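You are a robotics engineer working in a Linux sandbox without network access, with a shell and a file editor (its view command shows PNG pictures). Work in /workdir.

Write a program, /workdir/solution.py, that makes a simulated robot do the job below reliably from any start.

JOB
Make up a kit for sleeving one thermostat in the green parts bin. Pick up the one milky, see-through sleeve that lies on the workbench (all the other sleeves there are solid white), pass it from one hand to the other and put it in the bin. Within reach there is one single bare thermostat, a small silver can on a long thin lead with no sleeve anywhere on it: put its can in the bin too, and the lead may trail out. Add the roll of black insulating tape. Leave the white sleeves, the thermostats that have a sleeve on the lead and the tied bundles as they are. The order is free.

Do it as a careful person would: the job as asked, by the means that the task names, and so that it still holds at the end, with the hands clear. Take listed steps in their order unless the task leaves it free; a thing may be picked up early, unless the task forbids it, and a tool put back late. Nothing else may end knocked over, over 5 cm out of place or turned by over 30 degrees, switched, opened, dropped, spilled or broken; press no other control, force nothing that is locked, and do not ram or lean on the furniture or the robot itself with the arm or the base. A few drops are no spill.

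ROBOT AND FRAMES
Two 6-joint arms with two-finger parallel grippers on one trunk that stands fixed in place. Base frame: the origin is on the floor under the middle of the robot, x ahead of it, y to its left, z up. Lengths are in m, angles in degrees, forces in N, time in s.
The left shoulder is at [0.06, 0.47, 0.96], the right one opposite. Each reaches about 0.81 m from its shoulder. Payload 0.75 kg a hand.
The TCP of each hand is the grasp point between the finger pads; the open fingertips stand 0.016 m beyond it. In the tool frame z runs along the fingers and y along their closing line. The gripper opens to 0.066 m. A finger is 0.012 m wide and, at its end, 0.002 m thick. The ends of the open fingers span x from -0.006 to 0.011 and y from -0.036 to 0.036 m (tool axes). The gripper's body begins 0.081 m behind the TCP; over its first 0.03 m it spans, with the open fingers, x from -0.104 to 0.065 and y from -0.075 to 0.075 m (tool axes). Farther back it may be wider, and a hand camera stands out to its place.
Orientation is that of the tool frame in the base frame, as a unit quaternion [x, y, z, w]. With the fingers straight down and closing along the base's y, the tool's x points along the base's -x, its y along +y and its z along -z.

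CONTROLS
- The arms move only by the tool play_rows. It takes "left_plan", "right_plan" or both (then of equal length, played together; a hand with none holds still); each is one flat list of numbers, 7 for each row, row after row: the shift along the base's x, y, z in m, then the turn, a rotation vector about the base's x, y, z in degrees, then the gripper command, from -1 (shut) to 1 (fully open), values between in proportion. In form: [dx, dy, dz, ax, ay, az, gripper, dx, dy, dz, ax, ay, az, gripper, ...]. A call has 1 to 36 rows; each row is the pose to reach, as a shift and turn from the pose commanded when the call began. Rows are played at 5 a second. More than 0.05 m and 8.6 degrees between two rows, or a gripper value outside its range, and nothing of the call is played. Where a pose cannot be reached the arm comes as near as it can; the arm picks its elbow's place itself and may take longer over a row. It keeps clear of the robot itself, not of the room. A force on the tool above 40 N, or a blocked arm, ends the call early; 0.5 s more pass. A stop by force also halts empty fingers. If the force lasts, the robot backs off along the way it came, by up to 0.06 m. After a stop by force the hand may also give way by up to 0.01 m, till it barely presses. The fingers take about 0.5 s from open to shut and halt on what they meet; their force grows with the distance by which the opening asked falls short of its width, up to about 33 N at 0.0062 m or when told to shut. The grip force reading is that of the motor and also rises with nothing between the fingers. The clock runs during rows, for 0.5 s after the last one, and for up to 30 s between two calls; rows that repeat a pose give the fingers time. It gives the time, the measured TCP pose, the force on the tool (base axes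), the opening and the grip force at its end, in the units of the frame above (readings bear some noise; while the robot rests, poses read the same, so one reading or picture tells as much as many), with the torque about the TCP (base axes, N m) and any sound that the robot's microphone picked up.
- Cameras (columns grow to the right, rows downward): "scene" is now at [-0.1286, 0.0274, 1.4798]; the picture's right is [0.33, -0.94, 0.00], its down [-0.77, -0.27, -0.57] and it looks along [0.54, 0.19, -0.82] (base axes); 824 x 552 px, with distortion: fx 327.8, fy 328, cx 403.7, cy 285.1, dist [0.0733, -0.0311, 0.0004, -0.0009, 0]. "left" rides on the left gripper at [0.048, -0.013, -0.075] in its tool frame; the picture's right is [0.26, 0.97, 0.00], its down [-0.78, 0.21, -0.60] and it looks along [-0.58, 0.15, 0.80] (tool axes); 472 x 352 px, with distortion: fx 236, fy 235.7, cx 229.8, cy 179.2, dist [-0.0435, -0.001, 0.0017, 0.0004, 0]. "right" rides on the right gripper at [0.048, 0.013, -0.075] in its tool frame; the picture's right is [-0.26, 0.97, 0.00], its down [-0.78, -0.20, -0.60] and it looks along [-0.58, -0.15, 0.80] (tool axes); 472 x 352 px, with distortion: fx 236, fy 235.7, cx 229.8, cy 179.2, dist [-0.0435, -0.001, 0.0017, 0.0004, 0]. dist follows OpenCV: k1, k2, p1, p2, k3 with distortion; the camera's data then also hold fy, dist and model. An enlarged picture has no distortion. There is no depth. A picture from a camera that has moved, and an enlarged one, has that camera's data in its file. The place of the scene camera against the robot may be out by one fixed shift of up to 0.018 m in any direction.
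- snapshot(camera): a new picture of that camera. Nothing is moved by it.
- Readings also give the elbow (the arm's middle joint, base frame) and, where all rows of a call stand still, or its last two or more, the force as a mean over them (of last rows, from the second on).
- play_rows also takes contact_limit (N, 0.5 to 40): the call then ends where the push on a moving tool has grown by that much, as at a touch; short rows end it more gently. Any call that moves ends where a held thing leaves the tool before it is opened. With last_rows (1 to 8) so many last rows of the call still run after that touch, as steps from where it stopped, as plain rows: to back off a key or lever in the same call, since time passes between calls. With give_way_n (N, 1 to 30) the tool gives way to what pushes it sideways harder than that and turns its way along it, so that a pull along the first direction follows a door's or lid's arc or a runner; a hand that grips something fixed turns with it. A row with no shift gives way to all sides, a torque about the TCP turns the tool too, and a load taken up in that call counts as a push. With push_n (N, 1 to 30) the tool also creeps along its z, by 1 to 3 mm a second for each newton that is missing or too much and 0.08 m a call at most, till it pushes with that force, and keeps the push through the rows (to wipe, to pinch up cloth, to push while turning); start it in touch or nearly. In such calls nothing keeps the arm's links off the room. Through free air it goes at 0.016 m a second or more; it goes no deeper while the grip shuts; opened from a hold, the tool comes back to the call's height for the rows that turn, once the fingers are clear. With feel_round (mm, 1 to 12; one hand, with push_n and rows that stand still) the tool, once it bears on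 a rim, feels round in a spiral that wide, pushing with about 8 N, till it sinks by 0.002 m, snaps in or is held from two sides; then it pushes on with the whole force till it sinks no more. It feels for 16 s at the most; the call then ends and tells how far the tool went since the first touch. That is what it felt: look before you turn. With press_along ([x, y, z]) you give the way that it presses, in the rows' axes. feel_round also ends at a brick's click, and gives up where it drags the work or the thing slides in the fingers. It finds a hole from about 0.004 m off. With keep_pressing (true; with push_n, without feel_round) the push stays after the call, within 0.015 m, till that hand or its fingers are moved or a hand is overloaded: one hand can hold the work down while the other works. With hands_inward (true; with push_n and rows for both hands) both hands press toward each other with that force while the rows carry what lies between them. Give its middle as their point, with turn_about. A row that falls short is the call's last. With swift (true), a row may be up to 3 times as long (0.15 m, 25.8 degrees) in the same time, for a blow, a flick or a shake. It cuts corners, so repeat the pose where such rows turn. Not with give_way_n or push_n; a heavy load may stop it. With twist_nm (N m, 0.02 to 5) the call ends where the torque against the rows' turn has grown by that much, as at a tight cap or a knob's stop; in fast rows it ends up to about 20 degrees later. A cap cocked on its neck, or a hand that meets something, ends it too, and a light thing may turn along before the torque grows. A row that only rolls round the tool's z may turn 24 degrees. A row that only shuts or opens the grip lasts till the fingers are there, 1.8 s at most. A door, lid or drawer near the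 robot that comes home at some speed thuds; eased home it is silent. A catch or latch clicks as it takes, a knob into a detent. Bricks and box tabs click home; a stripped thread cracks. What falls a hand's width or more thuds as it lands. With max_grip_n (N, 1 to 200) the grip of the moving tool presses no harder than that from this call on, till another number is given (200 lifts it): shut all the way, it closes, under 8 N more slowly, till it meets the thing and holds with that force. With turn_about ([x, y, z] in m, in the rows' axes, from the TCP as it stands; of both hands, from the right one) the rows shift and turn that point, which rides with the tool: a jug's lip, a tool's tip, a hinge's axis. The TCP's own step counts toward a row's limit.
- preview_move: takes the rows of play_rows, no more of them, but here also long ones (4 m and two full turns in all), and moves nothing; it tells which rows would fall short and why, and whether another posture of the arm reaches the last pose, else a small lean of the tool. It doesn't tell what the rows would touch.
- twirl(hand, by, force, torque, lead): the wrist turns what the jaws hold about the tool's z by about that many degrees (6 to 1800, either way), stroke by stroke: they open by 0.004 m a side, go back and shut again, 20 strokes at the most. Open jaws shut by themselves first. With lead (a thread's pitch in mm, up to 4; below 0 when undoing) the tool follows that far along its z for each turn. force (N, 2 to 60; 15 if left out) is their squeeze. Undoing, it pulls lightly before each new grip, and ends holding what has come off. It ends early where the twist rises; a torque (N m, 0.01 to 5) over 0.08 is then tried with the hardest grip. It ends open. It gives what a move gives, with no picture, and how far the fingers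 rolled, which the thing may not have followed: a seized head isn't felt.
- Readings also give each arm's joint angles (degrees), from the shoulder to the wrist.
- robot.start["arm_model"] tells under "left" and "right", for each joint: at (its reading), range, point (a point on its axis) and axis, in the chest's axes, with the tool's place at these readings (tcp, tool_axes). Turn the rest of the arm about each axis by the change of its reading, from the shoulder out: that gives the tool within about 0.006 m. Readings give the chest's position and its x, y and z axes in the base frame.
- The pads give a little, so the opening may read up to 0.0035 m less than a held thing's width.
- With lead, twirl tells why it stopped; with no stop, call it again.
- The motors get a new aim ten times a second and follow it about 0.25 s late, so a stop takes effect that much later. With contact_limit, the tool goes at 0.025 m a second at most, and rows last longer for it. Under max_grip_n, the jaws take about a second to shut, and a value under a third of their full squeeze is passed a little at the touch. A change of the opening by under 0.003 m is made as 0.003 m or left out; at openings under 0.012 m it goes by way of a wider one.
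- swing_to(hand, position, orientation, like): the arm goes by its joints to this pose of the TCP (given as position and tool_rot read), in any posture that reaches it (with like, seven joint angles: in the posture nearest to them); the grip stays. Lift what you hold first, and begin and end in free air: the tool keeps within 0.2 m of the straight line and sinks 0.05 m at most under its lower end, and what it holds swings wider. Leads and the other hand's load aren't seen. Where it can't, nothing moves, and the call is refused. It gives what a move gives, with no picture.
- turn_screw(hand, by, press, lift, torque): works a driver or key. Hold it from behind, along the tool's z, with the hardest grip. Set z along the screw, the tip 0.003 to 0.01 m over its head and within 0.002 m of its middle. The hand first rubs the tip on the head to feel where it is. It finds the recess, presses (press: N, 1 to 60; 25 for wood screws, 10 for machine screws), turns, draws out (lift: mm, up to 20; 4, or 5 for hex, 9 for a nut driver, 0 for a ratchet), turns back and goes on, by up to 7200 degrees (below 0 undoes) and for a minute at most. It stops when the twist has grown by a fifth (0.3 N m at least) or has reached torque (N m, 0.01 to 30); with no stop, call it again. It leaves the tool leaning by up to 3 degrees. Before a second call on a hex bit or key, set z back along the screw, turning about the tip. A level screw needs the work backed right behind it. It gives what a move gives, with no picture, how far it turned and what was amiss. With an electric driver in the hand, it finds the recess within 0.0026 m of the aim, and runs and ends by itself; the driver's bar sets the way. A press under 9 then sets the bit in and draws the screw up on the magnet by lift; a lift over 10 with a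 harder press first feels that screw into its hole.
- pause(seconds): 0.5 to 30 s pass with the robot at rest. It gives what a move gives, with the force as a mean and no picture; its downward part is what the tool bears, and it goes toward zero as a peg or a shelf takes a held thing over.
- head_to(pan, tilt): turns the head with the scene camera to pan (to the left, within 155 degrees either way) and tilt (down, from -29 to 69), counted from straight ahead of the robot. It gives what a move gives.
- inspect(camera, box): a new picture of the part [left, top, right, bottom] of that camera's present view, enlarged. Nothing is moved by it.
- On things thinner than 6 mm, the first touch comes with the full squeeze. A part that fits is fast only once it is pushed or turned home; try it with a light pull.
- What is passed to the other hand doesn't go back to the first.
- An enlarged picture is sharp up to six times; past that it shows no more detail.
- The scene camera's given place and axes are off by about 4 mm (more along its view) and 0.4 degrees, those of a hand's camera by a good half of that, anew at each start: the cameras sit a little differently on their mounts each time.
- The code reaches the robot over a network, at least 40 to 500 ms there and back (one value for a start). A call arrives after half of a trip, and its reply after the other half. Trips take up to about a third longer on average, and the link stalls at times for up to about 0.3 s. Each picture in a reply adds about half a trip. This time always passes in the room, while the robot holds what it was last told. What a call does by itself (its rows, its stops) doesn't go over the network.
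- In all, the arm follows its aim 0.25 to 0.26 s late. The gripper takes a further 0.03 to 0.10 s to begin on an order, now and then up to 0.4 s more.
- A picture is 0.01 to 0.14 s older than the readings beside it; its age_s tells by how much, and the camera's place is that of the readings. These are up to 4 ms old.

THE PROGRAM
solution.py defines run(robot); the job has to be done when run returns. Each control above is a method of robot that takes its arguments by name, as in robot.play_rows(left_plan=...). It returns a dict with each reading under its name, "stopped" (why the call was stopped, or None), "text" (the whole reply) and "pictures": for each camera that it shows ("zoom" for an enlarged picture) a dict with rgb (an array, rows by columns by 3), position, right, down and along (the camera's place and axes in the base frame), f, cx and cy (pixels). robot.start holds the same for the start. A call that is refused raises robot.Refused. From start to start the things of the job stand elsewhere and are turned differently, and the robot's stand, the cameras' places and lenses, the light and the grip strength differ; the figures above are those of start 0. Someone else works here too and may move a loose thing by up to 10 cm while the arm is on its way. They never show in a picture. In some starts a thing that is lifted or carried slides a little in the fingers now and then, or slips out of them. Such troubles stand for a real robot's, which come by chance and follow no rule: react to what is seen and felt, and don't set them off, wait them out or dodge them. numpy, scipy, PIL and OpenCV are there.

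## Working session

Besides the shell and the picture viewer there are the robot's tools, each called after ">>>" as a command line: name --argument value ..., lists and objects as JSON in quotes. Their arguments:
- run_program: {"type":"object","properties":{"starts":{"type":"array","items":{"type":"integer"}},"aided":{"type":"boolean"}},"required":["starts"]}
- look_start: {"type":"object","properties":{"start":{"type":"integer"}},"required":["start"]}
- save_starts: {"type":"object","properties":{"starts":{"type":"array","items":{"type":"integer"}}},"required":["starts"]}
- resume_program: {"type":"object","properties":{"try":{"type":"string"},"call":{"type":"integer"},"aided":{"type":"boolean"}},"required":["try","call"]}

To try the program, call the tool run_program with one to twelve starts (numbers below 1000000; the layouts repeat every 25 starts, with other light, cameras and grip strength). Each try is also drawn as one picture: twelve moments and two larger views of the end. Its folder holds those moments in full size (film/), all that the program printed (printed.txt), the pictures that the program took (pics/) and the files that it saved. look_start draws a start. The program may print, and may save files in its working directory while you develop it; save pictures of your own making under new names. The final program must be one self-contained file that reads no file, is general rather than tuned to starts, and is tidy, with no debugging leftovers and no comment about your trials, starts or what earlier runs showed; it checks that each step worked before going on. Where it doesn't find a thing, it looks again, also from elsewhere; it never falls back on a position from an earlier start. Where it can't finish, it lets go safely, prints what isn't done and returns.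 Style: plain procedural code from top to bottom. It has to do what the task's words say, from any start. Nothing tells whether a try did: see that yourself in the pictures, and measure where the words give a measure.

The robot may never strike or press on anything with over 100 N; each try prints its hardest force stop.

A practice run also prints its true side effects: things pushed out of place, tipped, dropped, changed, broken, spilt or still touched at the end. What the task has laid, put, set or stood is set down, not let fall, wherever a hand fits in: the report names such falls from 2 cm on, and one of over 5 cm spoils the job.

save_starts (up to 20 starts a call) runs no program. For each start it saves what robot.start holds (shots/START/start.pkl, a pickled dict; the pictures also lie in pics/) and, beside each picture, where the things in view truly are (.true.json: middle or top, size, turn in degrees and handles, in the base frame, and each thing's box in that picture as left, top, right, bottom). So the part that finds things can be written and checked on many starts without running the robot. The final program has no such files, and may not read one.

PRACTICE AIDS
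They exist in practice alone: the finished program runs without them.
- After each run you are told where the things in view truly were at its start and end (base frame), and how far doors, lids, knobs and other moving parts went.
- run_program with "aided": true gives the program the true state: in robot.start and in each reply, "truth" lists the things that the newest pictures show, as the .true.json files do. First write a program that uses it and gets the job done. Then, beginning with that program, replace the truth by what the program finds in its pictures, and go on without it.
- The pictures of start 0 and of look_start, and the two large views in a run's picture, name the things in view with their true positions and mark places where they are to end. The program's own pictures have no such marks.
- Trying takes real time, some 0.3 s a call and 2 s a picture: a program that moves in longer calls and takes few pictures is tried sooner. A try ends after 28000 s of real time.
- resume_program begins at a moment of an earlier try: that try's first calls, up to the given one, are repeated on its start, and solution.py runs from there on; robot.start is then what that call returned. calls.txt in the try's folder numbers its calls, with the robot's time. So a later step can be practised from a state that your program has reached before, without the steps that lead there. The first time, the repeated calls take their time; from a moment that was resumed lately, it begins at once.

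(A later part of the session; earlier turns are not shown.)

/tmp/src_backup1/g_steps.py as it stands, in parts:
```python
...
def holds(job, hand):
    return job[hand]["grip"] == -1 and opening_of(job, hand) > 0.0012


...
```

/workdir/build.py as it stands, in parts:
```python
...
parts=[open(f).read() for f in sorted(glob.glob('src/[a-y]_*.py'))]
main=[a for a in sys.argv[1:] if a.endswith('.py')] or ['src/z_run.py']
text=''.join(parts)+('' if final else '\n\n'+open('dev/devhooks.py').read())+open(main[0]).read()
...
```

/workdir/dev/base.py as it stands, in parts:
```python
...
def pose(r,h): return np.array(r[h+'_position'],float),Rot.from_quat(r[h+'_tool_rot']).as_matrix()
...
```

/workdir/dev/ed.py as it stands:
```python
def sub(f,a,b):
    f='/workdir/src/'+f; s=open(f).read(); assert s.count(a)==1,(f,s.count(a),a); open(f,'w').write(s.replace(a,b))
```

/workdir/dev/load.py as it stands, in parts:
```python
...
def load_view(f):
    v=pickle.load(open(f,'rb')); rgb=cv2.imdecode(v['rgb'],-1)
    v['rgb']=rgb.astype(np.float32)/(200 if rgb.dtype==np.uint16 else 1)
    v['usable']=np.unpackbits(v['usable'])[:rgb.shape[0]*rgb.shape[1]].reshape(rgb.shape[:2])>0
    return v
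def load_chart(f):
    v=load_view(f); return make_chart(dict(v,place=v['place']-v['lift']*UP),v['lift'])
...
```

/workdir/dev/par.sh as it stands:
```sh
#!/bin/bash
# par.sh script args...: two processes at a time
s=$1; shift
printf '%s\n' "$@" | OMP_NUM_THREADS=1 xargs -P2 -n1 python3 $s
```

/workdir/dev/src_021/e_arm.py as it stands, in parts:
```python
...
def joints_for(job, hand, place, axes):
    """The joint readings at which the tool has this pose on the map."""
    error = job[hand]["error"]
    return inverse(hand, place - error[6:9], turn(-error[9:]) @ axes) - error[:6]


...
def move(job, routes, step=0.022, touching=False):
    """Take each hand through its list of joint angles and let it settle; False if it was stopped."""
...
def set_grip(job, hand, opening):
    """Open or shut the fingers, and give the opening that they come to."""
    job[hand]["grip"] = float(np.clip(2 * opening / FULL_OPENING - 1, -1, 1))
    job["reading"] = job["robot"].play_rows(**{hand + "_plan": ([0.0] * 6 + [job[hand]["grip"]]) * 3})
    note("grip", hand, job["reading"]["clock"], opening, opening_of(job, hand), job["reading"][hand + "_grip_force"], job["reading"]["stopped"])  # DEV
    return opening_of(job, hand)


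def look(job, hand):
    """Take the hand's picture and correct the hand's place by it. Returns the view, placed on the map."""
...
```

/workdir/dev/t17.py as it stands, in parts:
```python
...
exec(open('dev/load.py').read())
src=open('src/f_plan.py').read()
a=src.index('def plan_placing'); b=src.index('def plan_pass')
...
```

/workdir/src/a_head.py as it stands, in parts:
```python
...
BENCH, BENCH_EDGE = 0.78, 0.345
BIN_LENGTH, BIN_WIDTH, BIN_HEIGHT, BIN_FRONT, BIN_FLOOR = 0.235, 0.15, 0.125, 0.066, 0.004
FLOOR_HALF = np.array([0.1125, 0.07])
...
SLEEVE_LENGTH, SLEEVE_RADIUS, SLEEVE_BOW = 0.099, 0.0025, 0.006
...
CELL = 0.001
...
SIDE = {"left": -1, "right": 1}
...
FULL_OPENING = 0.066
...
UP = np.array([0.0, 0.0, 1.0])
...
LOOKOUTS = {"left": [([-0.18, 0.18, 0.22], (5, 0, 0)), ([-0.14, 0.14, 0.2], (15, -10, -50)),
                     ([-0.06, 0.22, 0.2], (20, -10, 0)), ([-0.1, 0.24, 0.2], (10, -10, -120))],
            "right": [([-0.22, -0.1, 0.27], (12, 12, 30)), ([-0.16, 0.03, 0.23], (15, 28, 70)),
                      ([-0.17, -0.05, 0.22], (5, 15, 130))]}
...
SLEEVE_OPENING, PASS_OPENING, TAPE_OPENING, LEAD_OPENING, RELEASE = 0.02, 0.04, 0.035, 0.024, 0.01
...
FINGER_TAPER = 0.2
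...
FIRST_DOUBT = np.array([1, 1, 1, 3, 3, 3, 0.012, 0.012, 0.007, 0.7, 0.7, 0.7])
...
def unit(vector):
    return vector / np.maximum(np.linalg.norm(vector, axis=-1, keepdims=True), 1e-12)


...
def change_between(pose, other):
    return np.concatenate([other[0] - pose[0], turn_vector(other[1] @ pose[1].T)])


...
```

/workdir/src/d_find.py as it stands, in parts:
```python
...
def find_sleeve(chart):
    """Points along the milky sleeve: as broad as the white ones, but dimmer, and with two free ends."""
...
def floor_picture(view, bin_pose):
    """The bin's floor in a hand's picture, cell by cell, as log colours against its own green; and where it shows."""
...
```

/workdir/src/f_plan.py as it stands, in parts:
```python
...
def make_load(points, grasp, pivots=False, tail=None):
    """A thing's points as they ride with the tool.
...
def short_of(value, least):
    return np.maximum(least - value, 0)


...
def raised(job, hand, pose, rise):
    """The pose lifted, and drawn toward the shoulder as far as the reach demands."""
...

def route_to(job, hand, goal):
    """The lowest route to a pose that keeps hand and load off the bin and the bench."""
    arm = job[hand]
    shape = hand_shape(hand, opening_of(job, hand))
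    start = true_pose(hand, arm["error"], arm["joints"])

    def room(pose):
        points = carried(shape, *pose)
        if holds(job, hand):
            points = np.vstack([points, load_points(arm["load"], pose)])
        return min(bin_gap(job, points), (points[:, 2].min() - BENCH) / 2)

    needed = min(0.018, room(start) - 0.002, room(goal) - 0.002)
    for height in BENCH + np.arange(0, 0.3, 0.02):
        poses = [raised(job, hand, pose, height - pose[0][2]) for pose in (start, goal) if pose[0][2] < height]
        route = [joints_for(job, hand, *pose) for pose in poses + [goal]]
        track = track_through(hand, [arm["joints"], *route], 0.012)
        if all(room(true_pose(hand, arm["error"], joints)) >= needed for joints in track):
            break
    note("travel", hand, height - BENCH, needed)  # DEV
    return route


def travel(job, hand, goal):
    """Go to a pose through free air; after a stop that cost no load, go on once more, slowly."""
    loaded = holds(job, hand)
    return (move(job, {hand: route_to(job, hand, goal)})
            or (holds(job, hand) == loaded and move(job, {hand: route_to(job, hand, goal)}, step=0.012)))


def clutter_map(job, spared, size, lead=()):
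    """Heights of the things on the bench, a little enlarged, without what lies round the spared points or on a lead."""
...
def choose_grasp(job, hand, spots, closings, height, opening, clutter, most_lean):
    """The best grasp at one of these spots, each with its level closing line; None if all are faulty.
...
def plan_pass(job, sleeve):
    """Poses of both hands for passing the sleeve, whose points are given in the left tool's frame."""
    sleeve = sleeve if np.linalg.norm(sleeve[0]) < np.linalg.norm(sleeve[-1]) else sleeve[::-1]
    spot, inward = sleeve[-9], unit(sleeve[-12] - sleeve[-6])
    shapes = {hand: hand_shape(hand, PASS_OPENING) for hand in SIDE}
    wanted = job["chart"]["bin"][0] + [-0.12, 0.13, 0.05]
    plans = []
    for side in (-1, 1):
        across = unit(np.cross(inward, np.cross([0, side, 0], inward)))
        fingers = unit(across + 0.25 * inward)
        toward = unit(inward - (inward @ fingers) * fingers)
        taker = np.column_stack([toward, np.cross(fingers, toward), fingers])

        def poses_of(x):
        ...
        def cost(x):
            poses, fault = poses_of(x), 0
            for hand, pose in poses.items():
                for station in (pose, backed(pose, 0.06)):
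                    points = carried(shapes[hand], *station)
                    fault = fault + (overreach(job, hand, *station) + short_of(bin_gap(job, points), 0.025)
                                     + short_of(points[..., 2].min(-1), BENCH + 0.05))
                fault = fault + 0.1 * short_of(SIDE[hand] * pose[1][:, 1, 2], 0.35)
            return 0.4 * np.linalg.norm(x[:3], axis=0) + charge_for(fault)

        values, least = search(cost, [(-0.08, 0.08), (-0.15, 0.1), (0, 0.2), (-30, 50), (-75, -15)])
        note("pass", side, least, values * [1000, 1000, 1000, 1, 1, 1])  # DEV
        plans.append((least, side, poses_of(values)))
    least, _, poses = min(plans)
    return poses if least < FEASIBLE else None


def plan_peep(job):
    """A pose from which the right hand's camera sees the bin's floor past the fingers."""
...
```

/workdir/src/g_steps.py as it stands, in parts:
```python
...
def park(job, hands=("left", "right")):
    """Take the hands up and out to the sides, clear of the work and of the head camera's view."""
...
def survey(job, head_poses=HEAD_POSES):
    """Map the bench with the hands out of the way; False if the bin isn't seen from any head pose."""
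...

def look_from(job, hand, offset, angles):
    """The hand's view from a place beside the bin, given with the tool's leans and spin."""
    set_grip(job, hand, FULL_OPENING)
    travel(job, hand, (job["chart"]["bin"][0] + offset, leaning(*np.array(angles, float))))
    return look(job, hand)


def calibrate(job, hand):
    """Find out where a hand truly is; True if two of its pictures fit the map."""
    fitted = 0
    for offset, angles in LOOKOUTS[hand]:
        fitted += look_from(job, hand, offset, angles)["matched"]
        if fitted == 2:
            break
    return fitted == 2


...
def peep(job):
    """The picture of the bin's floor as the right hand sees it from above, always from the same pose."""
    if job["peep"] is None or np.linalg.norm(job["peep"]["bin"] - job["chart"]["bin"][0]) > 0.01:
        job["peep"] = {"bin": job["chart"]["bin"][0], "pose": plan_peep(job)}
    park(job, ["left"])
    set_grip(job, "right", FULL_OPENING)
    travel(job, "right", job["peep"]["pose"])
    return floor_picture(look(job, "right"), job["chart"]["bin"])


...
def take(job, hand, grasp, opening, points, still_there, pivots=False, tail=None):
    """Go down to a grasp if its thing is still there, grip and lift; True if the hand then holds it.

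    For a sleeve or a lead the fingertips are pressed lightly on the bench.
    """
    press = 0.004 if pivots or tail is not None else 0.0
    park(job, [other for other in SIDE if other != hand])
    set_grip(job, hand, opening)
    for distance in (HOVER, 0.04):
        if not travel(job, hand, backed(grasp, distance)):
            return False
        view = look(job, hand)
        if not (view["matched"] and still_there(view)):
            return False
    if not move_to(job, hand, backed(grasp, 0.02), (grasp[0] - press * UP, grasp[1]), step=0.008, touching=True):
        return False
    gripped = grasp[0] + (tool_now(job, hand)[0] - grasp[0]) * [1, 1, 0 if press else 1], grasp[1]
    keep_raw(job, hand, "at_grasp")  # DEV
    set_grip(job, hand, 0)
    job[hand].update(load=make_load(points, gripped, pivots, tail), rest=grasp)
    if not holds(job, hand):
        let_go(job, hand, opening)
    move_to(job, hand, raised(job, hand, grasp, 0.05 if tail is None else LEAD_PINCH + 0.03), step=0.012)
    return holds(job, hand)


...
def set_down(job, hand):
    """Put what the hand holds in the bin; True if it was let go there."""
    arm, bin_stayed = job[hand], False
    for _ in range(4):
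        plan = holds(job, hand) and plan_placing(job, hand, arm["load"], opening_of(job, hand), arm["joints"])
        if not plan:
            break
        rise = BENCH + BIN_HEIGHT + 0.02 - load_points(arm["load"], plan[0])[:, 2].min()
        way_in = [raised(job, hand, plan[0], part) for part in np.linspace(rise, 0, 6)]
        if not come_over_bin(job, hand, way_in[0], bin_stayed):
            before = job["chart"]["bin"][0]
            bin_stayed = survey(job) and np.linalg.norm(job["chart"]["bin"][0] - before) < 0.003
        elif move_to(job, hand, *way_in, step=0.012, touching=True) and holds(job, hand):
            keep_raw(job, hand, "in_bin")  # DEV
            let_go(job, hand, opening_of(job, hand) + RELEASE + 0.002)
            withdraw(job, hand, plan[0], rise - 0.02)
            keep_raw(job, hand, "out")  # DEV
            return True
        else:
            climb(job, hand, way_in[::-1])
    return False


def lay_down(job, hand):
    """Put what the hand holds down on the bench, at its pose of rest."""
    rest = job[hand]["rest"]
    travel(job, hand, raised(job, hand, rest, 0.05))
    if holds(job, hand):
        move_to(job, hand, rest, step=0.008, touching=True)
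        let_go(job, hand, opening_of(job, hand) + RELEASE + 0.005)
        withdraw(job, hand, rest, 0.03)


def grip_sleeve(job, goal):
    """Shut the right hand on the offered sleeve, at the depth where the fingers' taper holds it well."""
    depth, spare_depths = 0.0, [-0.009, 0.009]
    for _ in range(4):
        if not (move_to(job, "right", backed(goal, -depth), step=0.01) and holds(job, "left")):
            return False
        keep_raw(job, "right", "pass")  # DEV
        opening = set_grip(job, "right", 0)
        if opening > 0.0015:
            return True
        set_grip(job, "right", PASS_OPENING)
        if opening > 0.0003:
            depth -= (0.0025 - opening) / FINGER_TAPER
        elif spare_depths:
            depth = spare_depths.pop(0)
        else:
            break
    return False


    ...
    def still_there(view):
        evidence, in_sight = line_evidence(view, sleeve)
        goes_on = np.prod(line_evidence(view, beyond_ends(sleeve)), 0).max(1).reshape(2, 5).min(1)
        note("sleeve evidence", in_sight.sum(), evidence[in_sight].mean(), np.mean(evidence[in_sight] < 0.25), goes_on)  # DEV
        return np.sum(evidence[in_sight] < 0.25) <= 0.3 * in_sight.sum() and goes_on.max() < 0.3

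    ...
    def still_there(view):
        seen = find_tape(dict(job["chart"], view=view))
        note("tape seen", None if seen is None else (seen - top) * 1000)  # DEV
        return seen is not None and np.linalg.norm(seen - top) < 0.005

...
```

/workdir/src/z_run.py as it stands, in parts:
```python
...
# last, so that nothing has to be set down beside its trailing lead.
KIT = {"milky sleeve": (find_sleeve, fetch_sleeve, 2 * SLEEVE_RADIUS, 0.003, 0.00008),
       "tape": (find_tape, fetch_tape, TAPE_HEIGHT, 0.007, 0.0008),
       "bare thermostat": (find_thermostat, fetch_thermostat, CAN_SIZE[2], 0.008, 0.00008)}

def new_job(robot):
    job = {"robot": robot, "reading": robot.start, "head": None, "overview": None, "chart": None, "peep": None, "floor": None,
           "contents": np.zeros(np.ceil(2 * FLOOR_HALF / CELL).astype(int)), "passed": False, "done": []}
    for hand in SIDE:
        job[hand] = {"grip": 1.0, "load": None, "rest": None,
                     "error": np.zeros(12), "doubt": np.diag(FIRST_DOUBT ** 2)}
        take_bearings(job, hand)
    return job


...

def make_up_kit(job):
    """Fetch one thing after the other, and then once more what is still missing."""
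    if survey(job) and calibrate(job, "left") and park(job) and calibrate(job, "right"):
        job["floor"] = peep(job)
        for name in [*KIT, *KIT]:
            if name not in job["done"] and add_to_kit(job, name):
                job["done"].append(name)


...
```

```bash
cd /workdir && python3 - <<'EOF'
exec(open('dev/ed.py').read())
# routes
sub('f_plan.py','''def route_to(job, hand, goal):
    """The lowest route to a pose that keeps hand and load off the bin and the bench."""
''','''def route_to(job, hand, goal, low):
    """The lowest route to a pose that keeps hand and load off the bin and the bench.

    Unless it is to be low, a long one runs above the height of the bin's rim.
    """
''')
sub('f_plan.py','''    for height in BENCH + np.arange(0, 0.3, 0.02):
''','''    lowest = 0 if low or np.linalg.norm((goal[0] - start[0])[:2]) < 0.1 else BIN_HEIGHT + 0.035
    for height in BENCH + np.arange(lowest, 0.3, 0.02):
''')
sub('f_plan.py','''def travel(job, hand, goal):
    """Go to a pose through free air; after a stop that cost no load, go on once more, slowly."""
    loaded = holds(job, hand)
    return (move(job, {hand: route_to(job, hand, goal)})
            or (holds(job, hand) == loaded and move(job, {hand: route_to(job, hand, goal)}, step=0.012)))
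''','''def travel(job, hand, goal, low=False):
    """Go to a pose through free air; after a stop that cost no load, go on once more, slowly."""
    loaded = holds(job, hand)
    return (move(job, {hand: route_to(job, hand, goal, low)})
            or (holds(job, hand) == loaded and move(job, {hand: route_to(job, hand, goal, low)}, step=0.012)))
''')
sub('g_steps.py','''    travel(job, hand, raised(job, hand, rest, 0.05))
''','''    travel(job, hand, raised(job, hand, rest, 0.05), low=True)
''')
# pass above the rim
sub('f_plan.py','''    """Poses of both hands for passing the sleeve, whose points are given in the left tool's frame."""
''','''    """Poses of both hands, above the height of the bin's rim, for passing the sleeve (given in the left tool's frame)."""
''')
sub('f_plan.py','''[-0.12, 0.13, 0.05]''','''[-0.11, 0.13, BIN_HEIGHT + 0.02]''')
sub('f_plan.py','''short_of(points[..., 2].min(-1), BENCH + 0.05))''','''short_of(points[..., 2].min(-1), BENCH + BIN_HEIGHT + 0.012))''')
sub('f_plan.py','''(-0.15, 0.1), (0, 0.2), (-30, 50)''','''(-0.15, 0.1), (0, 0.15), (-30, 50)''')
sub('g_steps.py','''        if opening > 0.0015:
            return True
        set_grip(job, "right", PASS_OPENING)
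        if opening > 0.0003:
            depth -= (0.0025 - opening) / FINGER_TAPER
        elif spare_depths:
''','''        if 0.0015 < opening < 2 * SLEEVE_RADIUS:
            return True
        set_grip(job, "right", PASS_OPENING)
        if 0.0003 < opening <= 0.0015:
            depth -= (0.0025 - opening) / FINGER_TAPER
        elif opening <= 0.0003 and spare_depths:
''')
# bin moved
sub('g_steps.py','''def look_from(job, hand, offset, angles):''','''def bin_stands_at(job, pose):
    """Map the bench anew; True if the bin still has this pose."""
    return survey(job) and np.all(np.abs(change_between(pose, job["chart"]["bin"])) < [0.003] * 3 + [1] * 3)


def look_from(job, hand, offset, angles):''')
sub('g_steps.py','''    fitted = 0
    for offset, angles in LOOKOUTS[hand]:
        fitted += look_from(job, hand, offset, angles)["matched"]
        if fitted == 2:
            break
    return fitted == 2
''','''    job[hand].update(error=np.zeros(12), doubt=np.diag(FIRST_DOUBT ** 2))
    fitted = 0
    for offset, angles in LOOKOUTS[hand]:
        fitted += look_from(job, hand, offset, angles)["matched"]
        if fitted == 2:
            break
    return fitted == 2
''')
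sub('g_steps.py','''    """The picture of the bin's floor as the right hand sees it from above, always from the same pose."""
    if job["peep"] is None or np.linalg.norm(job["peep"]["bin"] - job["chart"]["bin"][0]) > 0.01:
        job["peep"] = {"bin": job["chart"]["bin"][0], "pose": plan_peep(job)}
    park(job, ["left"])
    set_grip(job, "right", FULL_OPENING)
    travel(job, "right", job["peep"]["pose"])
    return floor_picture(look(job, "right"), job["chart"]["bin"])
''','''    """The picture of the bin's floor as the right hand sees it from above, from one pose while the bin stays put."""
    for _ in range(3):
        bin_pose = job["chart"]["bin"]
        if job["peep"] is None or np.linalg.norm(job["peep"]["bin"] - bin_pose[0]) > 0.01:
            job["peep"] = {"bin": bin_pose[0], "pose": plan_peep(job)}
        park(job, ["left"])
        set_grip(job, "right", FULL_OPENING)
        travel(job, "right", job["peep"]["pose"])
        view = look(job, "right")
        if not view["bin_amiss"] or bin_stands_at(job, bin_pose):
            break
    return floor_picture(view, bin_pose)
''')
sub('g_steps.py','''            before = job["chart"]["bin"][0]
            bin_stayed = survey(job) and np.linalg.norm(job["chart"]["bin"][0] - before) < 0.003
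''','''            bin_stayed = bin_stands_at(job, job["chart"]["bin"])
''')
sub('g_steps.py','''    For a sleeve or a lead the fingertips are pressed lightly on the bench.
    """
    press = 0.004 if pivots or tail is not None else 0.0
''','''    Where the hand's picture didn't show the thing but a new map has it at the same place, the map counts.
    For a sleeve or a lead the fingertips are pressed lightly on the bench.
    """
    press = 0.004 if pivots or tail is not None else 0.0
    confirmed = any(np.linalg.norm(grasp[0] - place) < 0.005 for place in job["doubted"])
''')
sub('g_steps.py','''        if not (view["matched"] and still_there(view)):
            return False
''','''        if not (confirmed or (view["matched"] and still_there(view))):
            job["doubted"].append(grasp[0])
            return False
''')
sub('z_run.py','''0.003, 0.00008),''','''0.003, 0.00018),''')
sub('z_run.py','''0.007, 0.0008),''','''0.007, 0.0012),''')
sub('z_run.py','''0.008, 0.00008)}''','''0.008, 0.00013)}''')
sub('z_run.py','''    job = {"robot": robot, "reading": robot.start, "head": None, "overview": None, "chart": None, "peep": None, "floor": None,
           "contents": np.zeros(np.ceil(2 * FLOOR_HALF / CELL).astype(int)), "passed": False, "done": []}
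    for hand in SIDE:
        job[hand] = {"grip": 1.0, "load": None, "rest": None,
                     "error": np.zeros(12), "doubt": np.diag(FIRST_DOUBT ** 2)}
''','''    job = {"robot": robot, "reading": robot.start, "head": None, "overview": None, "chart": None,
           "peep": None, "floor": None, "contents": np.zeros(np.ceil(2 * FLOOR_HALF / CELL).astype(int)),
           "doubted": [], "passed": False, "done": []}
    for hand in SIDE:
        job[hand] = {"grip": 1.0, "load": None, "rest": None, "error": np.zeros(12), "doubt": None}
''')
sub('z_run.py','''def make_up_kit(job):
    """Fetch one thing after the other, and then once more what is still missing."""
    if survey(job) and calibrate(job, "left") and park(job) and calibrate(job, "right"):
        job["floor"] = peep(job)
        for name in [*KIT, *KIT]:
''','''def get_ready(job):
    """Map the bench, find out where the hands truly are and see the empty bin; anew if the bin is moved meanwhile."""
    for _ in range(3):
        if survey(job):
            bin_pose = job["chart"]["bin"]
            if calibrate(job, "left") and park(job) and calibrate(job, "right"):
                job["floor"] = peep(job)
                if bin_stands_at(job, bin_pose):
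                    return True
    return False


def make_up_kit(job):
    """Fetch one thing after the other, and then once more what is still missing."""
    if get_ready(job):
        for name in [*KIT, *KIT]:
''')
EOF
python3 build.py
cat > dev/t36.py <<'EOF'
exec(open('dev/load.py').read())
import re
for run in sys.argv[1:]:
    f=sorted(glob.glob(run+'/chart*.pkl'))
    ch=load_chart(f[0]); E=load_view(f[-1])['errors']
    job={'chart':ch,'reading':{'left_opening':0.003,'right_opening':0.066},'contents':np.zeros((225,140))}
    for h in SIDE: job[h]={'error':E[h],'load':None}
    sleeve=find_sleeve(ch)
    ends = np.array([5, 5, 35, 35])
    closings = np.cross(UP, unit(sleeve[ends + 2] - sleeve[ends - 2])) * np.array([[1], [-1], [1], [-1]])
    g=choose_grasp(job,'left',sleeve[ends],closings,0.0,SLEEVE_OPENING,clutter_map(job,sleeve,0.005),44)
    load=make_load(sleeve,g[0],True)
    p=plan_pass(job,load['points'])
    print(run,ch['bin'][0],None if p is None else [(p[h][0].round(3),p[h][1][:,2].round(2),joints_for(job,h,*p[h]).round()) for h in SIDE],flush=True)
EOF
dev/par.sh dev/t36.py runs/023_* | grep -v "^sleeve?\|^grasp" | sed 's/array//g; s/  */ /g' | cut -c1-250
```

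```text
1656 lines
pass -1 0.006 [ -2.106 -0.204 13.722 -10.792 -31.454 -128.41 ]
pass 1 0.006 [ 0.327 0.529 13.923 18.68 -59.953 -49.654]
runs/023_start28 [ 0.636 -0.011 0.78 ] [(([0.524, 0.119, 0.939]), ([-0.18, -0.52, -0.84]), ([ 29., 47., 45., 30., 83., -106.])), (([0.473, 0.072, 0.956]), ([-0.25, 0.87, -0.43]), ([ 38., 58., 37., 66., 69., -160.]))]
pass -1 0.004 [ 0.018 0.118 9.371 -23.326 -35.64 -123.41 ]
pass 1 0.006 [ -0.509 -0.11 14.635 17.427 -62.009 -48.401]
runs/023_start29 [ 0.6 -0.019 0.78 ] [(([0.49 , 0.111, 0.934]), ([-0.37, -0.57, -0.74]), ([ 28., 47., 51., 38., 92., -103.])), (([0.445, 0.065, 0.967]), ([-0.37, 0.84, -0.4 ]), ([ 40., 55., 42., 66., 75., -149.]))]
pass -1 0.003 [ 1.417 -0.256 8.226 -26.632 -48.184 -120.442]
pass 1 0.006 [ -0.108 -0.697 14.991 17.33 -62.762 -46.49 ]
runs/023_start31 [ 0.582 -0.077 0.78 ] [(([0.473, 0.052, 0.933]), ([-0.4 , -0.72, -0.57]), ([ 28., 51., 49., 56., 87., -99.])), (([0.435, 0.011, 0.978]), ([-0.46, 0.73, -0.52]), ([ 37., 52., 42., 59., 83., -139.]))]
pass -1 0.003 [ -1.14 -1.019 8.382 -29.607 -40.946 -125.839]
pass 1 0.006 [ 0.409 0.021 14.03 18.485 -60.824 -49.488]
runs/023_start33 [ 0.595 -0.028 0.78 ] [(([0.484, 0.101, 0.933]), ([-0.45, -0.63, -0.64]), ([ 25., 47., 55., 50., 90., -106.])), (([0.441, 0.061, 0.974]), ([-0.37, 0.81, -0.46]), ([ 41., 55., 38., 63., 73., -137.]))]
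pass -1 0.003 [ 0.053 -0.567 7.665 -23.79 -50.909 -115.1 ]
pass 1 0.006 [ -0.048 0.734 15.726 49.523 -23.609 1.813]
runs/023_start36 [ 0.591 -0.132 0.78 ] [(([ 0.481, -0.002, 0.933]), ([-0.35, -0.75, -0.56]), ([ 32., 53., 47., 60., 78., -93.])), (([ 0.446, -0.05 , 0.976]), ([-0.52, 0.71, -0.47]), ([ 31., 50., 47., 60., 93., -147.]))]
pass -1 0.003 [ -1.02 0.073 7.843 -29.952 -45.831 -122.954]
pass 1 0.006 [ -0.066 -0.291 15.613 49.915 -23.666 1.539]
runs/023_start41 [ 0.585 -0.08 0.78 ] [(([0.474, 0.05 , 0.933]), ([-0.45, -0.68, -0.58]), ([ 29., 53., 46., 54., 88., -97.])), (([0.434, 0.01 , 0.978]), ([-0.42, 0.76, -0.49]), ([ 37., 53., 41., 58., 83., -134.]))]
pass -1 0.005 [ -1.679 0.926 13.42 -13.82 -35.362 -127.74 ]
pass 1 0.005 [ -0.404 0.675 13.659 18.688 -59.109 -50.696]
runs/023_start42 [ 0.637 -0.034 0.78 ] [(([0.525, 0.097, 0.938]), ([-0.22, -0.57, -0.79]), ([ 25., 47., 46., 40., 85., -105.])), (([0.474, 0.049, 0.957]), ([-0.27, 0.86, -0.44]), ([ 36., 56., 40., 72., 69., -158.]))]
pass -1 0.004 [ -0.764 0.523 9.098 -28.39 -34.735 -129.498]
pass 1 0.005 [ 0.899 -0.731 13.566 19.419 -59.371 -50.898]
runs/023_start52 [0.579 0.009 0.78 ] [(([0.468, 0.14 , 0.934]), ([-0.45, -0.55, -0.71]), ([ 22., 41., 61., 43., 93., -110.])), (([0.42 , 0.1 , 0.969]), ([-0.29, 0.86, -0.42]), ([ 45., 57., 37., 63., 62., -141.]))]
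```

>>> run_program --starts '[33,41,30,32,34,35,37,38]'

```text
start 33: the program ran to its end; ended at 363 s after 142 calls; force stops 0; side effects: none; picture: runs/024_start33/film.png
truly, at the start (base frame, m): milky sleeve middle [0.524, 0.14, 0.782], turned -90.0 degrees; green parts bin middle [0.58, -0.02, 0.842], turned -90.0 degrees; thermostat middle [0.617, 0.164, 0.789], turned -104.0 degrees; insulating tape middle [0.448, 0.141, 0.789], turned 40.0 degrees; sleeved thermostat middle [0.438, 0.227, 0.789], turned -102.0 degrees; half-sleeved thermostat middle [0.402, 0.071, 0.789], turned 4.0 degrees; lead wire middle [0.39, 0.303, 0.782]; half-fitted sleeve middle [0.382, 0.313, 0.782], turned 84.0 degrees; sleeved thermostat middle [0.472, 0.243, 0.789], turned -82.0 degrees; sleeved thermostat middle [0.463, 0.286, 0.789], turned -76.0 degrees; fitted sleeve middle [0.491, 0.225, 0.785], turned 5.0 degrees; sleeved thermostat middle [0.451, 0.33, 0.789], turned -90.0 degrees; sleeved thermostat middle [0.489, 0.272, 0.789], turned -130.0 degrees; fitted sleeve middle [0.526, 0.253, 0.785], turned 12.0 degrees; fitted sleeve middle [0.537, 0.248, 0.788], turned -19.0 degrees; fitted sleeve middle [0.517, 0.29, 0.785], turned 0.0 degrees
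truly, at the end (base frame, m): milky sleeve middle [0.539, -0.022, 0.786], turned 121.0 degrees; green parts bin middle [0.58, -0.02, 0.842], turned -90.0 degrees; thermostat middle [0.508, -0.043, 0.788], turned -105.0 degrees; insulating tape middle [0.555, -0.028, 0.797], turned 10.0 degrees; wide sleeve bundle middle [0.429, -0.328, 0.809], turned -90.0 degrees; half-fitted sleeve middle [0.382, 0.313, 0.782], turned 84.0 degrees; lead wire middle [0.39, 0.303, 0.782]; sleeved thermostat middle [0.451, 0.33, 0.789], turned -90.0 degrees; sleeved thermostat middle [0.463, 0.286, 0.789], turned -76.0 degrees; sleeve middle [0.52, 0.483, 0.782], turned -44.0 degrees; sleeve middle [0.523, 0.462, 0.782], turned 132.0 degrees; sleeve middle [0.518, 0.389, 0.782], turned -157.0 degrees; fitted sleeve middle [0.504, 0.322, 0.785], turned -13.0 degrees; sleeved thermostat middle [0.438, 0.227, 0.789], turned -102.0 degrees; sleeve middle [0.547, 0.482, 0.784], turned -40.0 degrees; sleeved thermostat middle [0.489, 0.272, 0.789], turned -130.0 degrees
eeve 1 165 | tape 1 245 | stat 2 356 |

start 41: the program ran to its end; ended at 404 s after 157 calls; force stops 0; side effects: none; picture: runs/024_start41/film.png
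truly, at the start (base frame, m): milky sleeve middle [0.524, 0.09, 0.782], turned -90.0 degrees; green parts bin middle [0.58, -0.07, 0.842], turned -90.0 degrees; thermostat middle [0.617, 0.114, 0.789], turned -104.0 degrees; insulating tape middle [0.455, 0.081, 0.789], turned -11.0 degrees; half-sleeved thermostat middle [0.402, 0.021, 0.789], turned 4.0 degrees; sleeved thermostat middle [0.438, 0.177, 0.789], turned -102.0 degrees; lead wire middle [0.39, 0.253, 0.782]; half-fitted sleeve middle [0.382, 0.263, 0.782], turned 84.0 degrees; sleeved thermostat middle [0.472, 0.193, 0.789], turned -82.0 degrees; sleeved thermostat middle [0.463, 0.236, 0.789], turned -76.0 degrees; sleeved thermostat middle [0.451, 0.28, 0.789], turned -90.0 degrees; sleeved thermostat middle [0.489, 0.222, 0.789], turned -130.0 degrees; fitted sleeve middle [0.491, 0.175, 0.785], turned 5.0 degrees; fitted sleeve middle [0.517, 0.24, 0.785], turned 0.0 degrees; fitted sleeve middle [0.504, 0.272, 0.785], turned -13.0 degrees; fitted sleeve middle [0.526, 0.203, 0.785], turned 12.0 degrees
truly, at the end (base frame, m): milky sleeve middle [0.541, -0.078, 0.786], turned 134.0 degrees; green parts bin middle [0.581, -0.07, 0.842], turned -90.0 degrees; thermostat middle [0.526, -0.058, 0.793], turned -116.0 degrees; insulating tape middle [0.572, -0.041, 0.793], turned -70.0 degrees; wide sleeve bundle middle [0.429, -0.378, 0.809], turned -90.0 degrees; half-fitted sleeve middle [0.382, 0.263, 0.782], turned 84.0 degrees; lead wire middle [0.39, 0.253, 0.782]; sleeved thermostat middle [0.451, 0.28, 0.789], turned -90.0 degrees; sleeve middle [0.52, 0.433, 0.782], turned -44.0 degrees; sleeve middle [0.523, 0.412, 0.782], turned 132.0 degrees; sleeve middle [0.518, 0.339, 0.782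], turned -157.0 degrees; sleeve middle [0.547, 0.432, 0.784], turned -40.0 degrees; sleeve middle [0.547, 0.468, 0.782], turned 168.0 degrees; sleeved thermostat middle [0.463, 0.236, 0.789], turned -76.0 degrees; sleeve middle [0.556, 0.432, 0.782], turned -45.0 degrees; fitted sleeve middle [0.504, 0.272, 0.785], turned -13.0 degrees
eeve 1 153 | STOPPED stopped in row 8 (right hand): the held thing left the tool; the commanded pose is now the measured one 201.3
tape 2 296 | stat 2 398 |

start 30: the program ran to its end; ended at 362 s after 147 calls; force stops 0; side effects: milky sleeve was let fall 2 cm into its place; picture: runs/024_start30/film.png
truly, at the start (base frame, m): milky sleeve middle [0.574, 0.14, 0.782], turned -90.0 degrees; green parts bin middle [0.63, -0.02, 0.842], turned -90.0 degrees; thermostat middle [0.667, 0.164, 0.789], turned -104.0 degrees; insulating tape middle [0.497, 0.131, 0.789], turned 24.0 degrees; half-sleeved thermostat middle [0.452, 0.071, 0.789], turned 4.0 degrees; sleeved thermostat middle [0.488, 0.227, 0.789], turned -102.0 degrees; lead wire middle [0.44, 0.303, 0.782]; half-fitted sleeve middle [0.432, 0.313, 0.782], turned 84.0 degrees; sleeved thermostat middle [0.522, 0.243, 0.789], turned -82.0 degrees; sleeved thermostat middle [0.513, 0.286, 0.789], turned -76.0 degrees; fitted sleeve middle [0.541, 0.225, 0.785], turned 5.0 degrees; sleeved thermostat middle [0.501, 0.329, 0.789], turned -90.0 degrees; sleeved thermostat middle [0.539, 0.272, 0.789], turned -130.0 degrees; wide sleeve bundle middle [0.478, -0.328, 0.809], turned -90.0 degrees; fitted sleeve middle [0.576, 0.253, 0.785], turned 12.0 degrees; fitted sleeve middle [0.587, 0.248, 0.788], turned -20.0 degrees
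truly, at the end (base frame, m): milky sleeve middle [0.579, -0.001, 0.786], turned 84.0 degrees; green parts bin middle [0.63, -0.02, 0.842], turned -90.0 degrees; thermostat middle [0.565, -0.033, 0.791], turned -107.0 degrees; insulating tape middle [0.601, 0.003, 0.796], turned -42.0 degrees; wide sleeve bundle middle [0.478, -0.328, 0.809], turned -90.0 degrees; half-fitted sleeve middle [0.432, 0.313, 0.782], turned 84.0 degrees; lead wire middle [0.44, 0.303, 0.782]; sleeved thermostat middle [0.501, 0.329, 0.789], turned -90.0 degrees; sleeved thermostat middle [0.513, 0.286, 0.789], turned -76.0 degrees
eeve 1 168 | tape 1 249 | stat 2 355 |

start 32: the program ran to its end; ended at 382 s after 152 calls; force stops 0; side effects: none; picture: runs/024_start32/film.png
truly, at the start (base frame, m): milky sleeve middle [0.524, 0.19, 0.782], turned -90.0 degrees; green parts bin middle [0.58, 0.03, 0.842], turned -90.0 degrees; thermostat middle [0.617, 0.214, 0.789], turned -104.0 degrees; insulating tape middle [0.462, 0.189, 0.789], turned 153.0 degrees; half-sleeved thermostat middle [0.402, 0.121, 0.789], turned 4.0 degrees; sleeved thermostat middle [0.438, 0.277, 0.789], turned -102.0 degrees; lead wire middle [0.39, 0.353, 0.782]; half-fitted sleeve middle [0.382, 0.363, 0.782], turned 84.0 degrees; sleeved thermostat middle [0.472, 0.293, 0.789], turned -82.0 degrees; fitted sleeve middle [0.491, 0.275, 0.785], turned 5.0 degrees; sleeved thermostat middle [0.463, 0.336, 0.789], turned -76.0 degrees; sleeved thermostat middle [0.489, 0.322, 0.789], turned -130.0 degrees; sleeved thermostat middle [0.451, 0.38, 0.789], turned -90.0 degrees; fitted sleeve middle [0.526, 0.303, 0.785], turned 12.0 degrees; fitted sleeve middle [0.537, 0.298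, 0.788], turned -19.0 degrees; wide sleeve bundle middle [0.429, -0.278, 0.809], turned -90.0 degrees
truly, at the end (base frame, m): green parts bin middle [0.58, 0.03, 0.842], turned -90.0 degrees; thermostat middle [0.593, 0.053, 0.788], turned -113.0 degrees; insulating tape middle [0.534, -0.004, 0.793], turned -155.0 degrees; half-fitted sleeve middle [0.382, 0.363, 0.782], turned 84.0 degrees; lead wire middle [0.39, 0.353, 0.782]; sleeved thermostat middle [0.451, 0.38, 0.789], turned -90.0 degrees; wide sleeve bundle middle [0.429, -0.278, 0.809], turned -90.0 degrees; sleeved thermostat middle [0.463, 0.336, 0.789], turned -76.0 degrees; sleeved thermostat middle [0.438, 0.277, 0.789], turned -102.0 degrees; fitted sleeve middle [0.504, 0.372, 0.785], turned -13.0 degrees; sleeved thermostat middle [0.489, 0.322, 0.789], turned -130.0 degrees; sleeve middle [0.518, 0.439, 0.782], turned -157.0 degrees; sleeved thermostat middle [0.472, 0.293, 0.789], turned -82.0 degrees; sleeve middle [0.523, 0.512, 0.782], turned 132.0 degrees; sleeve middle [0.52, 0.533, 0.782], turned -44.0 degrees; fitted sleeve middle [0.517, 0.34, 0.785], turned 0.0 degrees
eeve 1 162 | tape 2 272 | stat 2 375 |

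start 34: the program ran to its end; ended at 363 s after 146 calls; force stops 0; side effects: none; picture: runs/024_start34/film.png
truly, at the start (base frame, m): milky sleeve middle [0.524, 0.14, 0.782], turned -90.0 degrees; green parts bin middle [0.58, -0.02, 0.842], turned -90.0 degrees; thermostat middle [0.617, 0.164, 0.789], turned -104.0 degrees; insulating tape middle [0.462, 0.143, 0.789], turned 11.0 degrees; sleeved thermostat middle [0.438, 0.227, 0.789], turned -102.0 degrees; half-sleeved thermostat middle [0.402, 0.071, 0.789], turned 4.0 degrees; lead wire middle [0.39, 0.303, 0.782]; half-fitted sleeve middle [0.382, 0.313, 0.782], turned 84.0 degrees; sleeved thermostat middle [0.472, 0.243, 0.789], turned -82.0 degrees; sleeved thermostat middle [0.463, 0.286, 0.789], turned -76.0 degrees; fitted sleeve middle [0.491, 0.225, 0.785], turned 5.0 degrees; sleeved thermostat middle [0.489, 0.272, 0.789], turned -130.0 degrees; sleeved thermostat middle [0.451, 0.33, 0.789], turned -90.0 degrees; fitted sleeve middle [0.526, 0.253, 0.785], turned 12.0 degrees; fitted sleeve middle [0.537, 0.248, 0.788], turned -19.0 degrees; fitted sleeve middle [0.517, 0.29, 0.785], turned 0.0 degrees
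truly, at the end (base frame, m): milky sleeve middle [0.539, -0.002, 0.787], turned 114.0 degrees; green parts bin middle [0.58, -0.02, 0.842], turned -90.0 degrees; thermostat middle [0.524, -0.041, 0.788], turned -92.0 degrees; insulating tape middle [0.553, 0.004, 0.797], turned -42.0 degrees; wide sleeve bundle middle [0.429, -0.328, 0.809], turned -90.0 degrees; half-fitted sleeve middle [0.382, 0.313, 0.782], turned 84.0 degrees; lead wire middle [0.39, 0.303, 0.782]; sleeved thermostat middle [0.451, 0.33, 0.789], turned -90.0 degrees; sleeved thermostat middle [0.463, 0.286, 0.789], turned -76.0 degrees; sleeve middle [0.52, 0.483, 0.782], turned -44.0 degrees; sleeve middle [0.523, 0.462, 0.782], turned 132.0 degrees; sleeve middle [0.518, 0.389, 0.782], turned -157.0 degrees; fitted sleeve middle [0.504, 0.322, 0.785], turned -13.0 degrees; sleeved thermostat middle [0.438, 0.227, 0.789], turned -102.0 degrees; sleeve middle [0.547, 0.482, 0.784], turned -40.0 degrees; sleeved thermostat middle [0.489, 0.272, 0.789], turned -130.0 degrees
eeve 1 166 | tape 1 247 | stat 2 356 |

start 35: the program ran to its end; ended at 356 s after 142 calls; force stops 0; side effects: none; picture: runs/024_start35/film.png
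truly, at the start (base frame, m): milky sleeve middle [0.514, 0.189, 0.782], turned -82.0 degrees; green parts bin middle [0.58, 0.03, 0.842], turned -90.0 degrees; thermostat middle [0.617, 0.214, 0.789], turned -104.0 degrees; insulating tape middle [0.446, 0.199, 0.789], turned -77.0 degrees; sleeved thermostat middle [0.438, 0.277, 0.789], turned -102.0 degrees; sleeved thermostat middle [0.463, 0.336, 0.789], turned -76.0 degrees; lead wire middle [0.39, 0.353, 0.782]; sleeved thermostat middle [0.472, 0.293, 0.789], turned -82.0 degrees; half-fitted sleeve middle [0.382, 0.363, 0.782], turned 84.0 degrees; sleeved thermostat middle [0.451, 0.38, 0.789], turned -90.0 degrees; sleeved thermostat middle [0.489, 0.322, 0.789], turned -130.0 degrees; fitted sleeve middle [0.491, 0.275, 0.785], turned 5.0 degrees; fitted sleeve middle [0.517, 0.34, 0.785], turned 0.0 degrees; fitted sleeve middle [0.504, 0.372, 0.785], turned -13.0 degrees; fitted sleeve middle [0.526, 0.303, 0.785], turned 12.0 degrees; fitted sleeve middle [0.537, 0.298, 0.788], turned -20.0 degrees
truly, at the end (base frame, m): green parts bin middle [0.58, 0.03, 0.842], turned -90.0 degrees; thermostat middle [0.596, 0.056, 0.788], turned -117.0 degrees; insulating tape middle [0.526, 0.01, 0.793], turned -167.0 degrees; half-fitted sleeve middle [0.382, 0.363, 0.782], turned 84.0 degrees; lead wire middle [0.39, 0.353, 0.782]; sleeved thermostat middle [0.451, 0.38, 0.789], turned -90.0 degrees; wide sleeve bundle middle [0.428, -0.278, 0.809], turned -90.0 degrees; sleeved thermostat middle [0.463, 0.336, 0.789], turned -76.0 degrees; sleeved thermostat middle [0.438, 0.277, 0.789], turned -102.0 degrees; fitted sleeve middle [0.504, 0.372, 0.785], turned -13.0 degrees; sleeve middle [0.518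, 0.439, 0.782], turned -157.0 degrees; sleeved thermostat middle [0.489, 0.322, 0.789], turned -130.0 degrees; sleeved thermostat middle [0.472, 0.293, 0.789], turned -82.0 degrees; sleeve middle [0.524, 0.512, 0.782], turned 132.0 degrees; sleeve middle [0.52, 0.533, 0.782], turned -44.0 degrees; fitted sleeve middle [0.517, 0.34, 0.785], turned 0.0 degrees
eeve 1 165 | tape 1 246 | stat 2 349 |

start 37: the program ran to its end; ended at 335 s after 142 calls; force stops 0; side effects: none; picture: runs/024_start37/film.png
truly, at the start (base frame, m): milky sleeve middle [0.524, 0.14, 0.782], turned -90.0 degrees; green parts bin middle [0.58, -0.02, 0.842], turned -90.0 degrees; thermostat middle [0.617, 0.164, 0.789], turned -104.0 degrees; insulating tape middle [0.451, 0.138, 0.789], turned -171.0 degrees; sleeved thermostat middle [0.438, 0.227, 0.789], turned -102.0 degrees; half-sleeved thermostat middle [0.402, 0.071, 0.789], turned 4.0 degrees; lead wire middle [0.39, 0.303, 0.782]; half-fitted sleeve middle [0.382, 0.313, 0.782], turned 84.0 degrees; sleeved thermostat middle [0.472, 0.243, 0.789], turned -82.0 degrees; sleeved thermostat middle [0.463, 0.286, 0.789], turned -76.0 degrees; fitted sleeve middle [0.491, 0.225, 0.785], turned 5.0 degrees; sleeved thermostat middle [0.451, 0.33, 0.789], turned -90.0 degrees; sleeved thermostat middle [0.489, 0.272, 0.789], turned -130.0 degrees; fitted sleeve middle [0.526, 0.253, 0.785], turned 12.0 degrees; fitted sleeve middle [0.537, 0.248, 0.788], turned -20.0 degrees; fitted sleeve middle [0.517, 0.29, 0.785], turned 0.0 degrees
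truly, at the end (base frame, m): milky sleeve middle [0.537, -0.007, 0.786], turned 122.0 degrees; green parts bin middle [0.58, -0.02, 0.842], turned -90.0 degrees; thermostat middle [0.518, 0.012, 0.794], turned -100.0 degrees; insulating tape middle [0.533, -0.034, 0.796], turned 156.0 degrees; wide sleeve bundle middle [0.428, -0.328, 0.809], turned -90.0 degrees; half-fitted sleeve middle [0.382, 0.313, 0.782], turned 84.0 degrees; lead wire middle [0.39, 0.303, 0.782]; sleeved thermostat middle [0.451, 0.33, 0.789], turned -90.0 degrees; sleeved thermostat middle [0.463, 0.286, 0.789], turned -76.0 degrees; sleeve middle [0.52, 0.483, 0.782], turned -44.0 degrees; sleeve middle [0.524, 0.462, 0.782], turned 132.0 degrees; sleeve middle [0.518, 0.389, 0.782], turned -157.0 degrees; fitted sleeve middle [0.504, 0.322, 0.785], turned -13.0 degrees; sleeved thermostat middle [0.438, 0.227, 0.789], turned -102.0 degrees; sleeve middle [0.547, 0.482, 0.784], turned -40.0 degrees; sleeved thermostat middle [0.489, 0.272, 0.789], turned -130.0 degrees
eeve 1 154 | tape 1 230 | stat 2 328 |

start 38: the program ran to its end; ended at 332 s after 142 calls; force stops 0; side effects: none; picture: runs/024_start38/film.png
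truly, at the start (base frame, m): milky sleeve middle [0.524, 0.14, 0.782], turned -90.0 degrees; green parts bin middle [0.58, -0.02, 0.842], turned -90.0 degrees; thermostat middle [0.617, 0.164, 0.789], turned -104.0 degrees; insulating tape middle [0.463, 0.134, 0.789], turned 67.0 degrees; half-sleeved thermostat middle [0.402, 0.071, 0.789], turned 4.0 degrees; sleeved thermostat middle [0.438, 0.227, 0.789], turned -102.0 degrees; lead wire middle [0.39, 0.303, 0.782]; sleeved thermostat middle [0.472, 0.243, 0.789], turned -82.0 degrees; half-fitted sleeve middle [0.382, 0.313, 0.782], turned 84.0 degrees; fitted sleeve middle [0.491, 0.225, 0.785], turned 5.0 degrees; sleeved thermostat middle [0.463, 0.286, 0.789], turned -76.0 degrees; sleeved thermostat middle [0.489, 0.272, 0.789], turned -130.0 degrees; sleeved thermostat middle [0.451, 0.33, 0.789], turned -90.0 degrees; fitted sleeve middle [0.526, 0.253, 0.785], turned 12.0 degrees; fitted sleeve middle [0.537, 0.248, 0.788], turned -19.0 degrees; fitted sleeve middle [0.517, 0.29, 0.785], turned 0.0 degrees
truly, at the end (base frame, m): milky sleeve middle [0.532, -0.006, 0.786], turned 122.0 degrees; green parts bin middle [0.58, -0.02, 0.842], turned -90.0 degrees; thermostat middle [0.53, 0.007, 0.793], turned -122.0 degrees; insulating tape middle [0.544, -0.04, 0.796], turned 46.0 degrees; wide sleeve bundle middle [0.429, -0.328, 0.809], turned -90.0 degrees; half-fitted sleeve middle [0.382, 0.313, 0.782], turned 84.0 degrees; lead wire middle [0.39, 0.303, 0.782]; sleeved thermostat middle [0.451, 0.33, 0.789], turned -90.0 degrees; sleeved thermostat middle [0.463, 0.286, 0.789], turned -76.0 degrees; sleeve middle [0.52, 0.483, 0.782], turned -44.0 degrees; sleeve middle [0.523, 0.462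, 0.782], turned 132.0 degrees; sleeve middle [0.518, 0.389, 0.782], turned -157.0 degrees; fitted sleeve middle [0.504, 0.322, 0.785], turned -13.0 degrees; sleeved thermostat middle [0.438, 0.227, 0.789], turned -102.0 degrees; sleeve middle [0.547, 0.482, 0.784], turned -40.0 degrees; sleeved thermostat middle [0.489, 0.272, 0.789], turned -130.0 degrees
eeve 1 153 | tape 1 228 | stat 2 325 |
```

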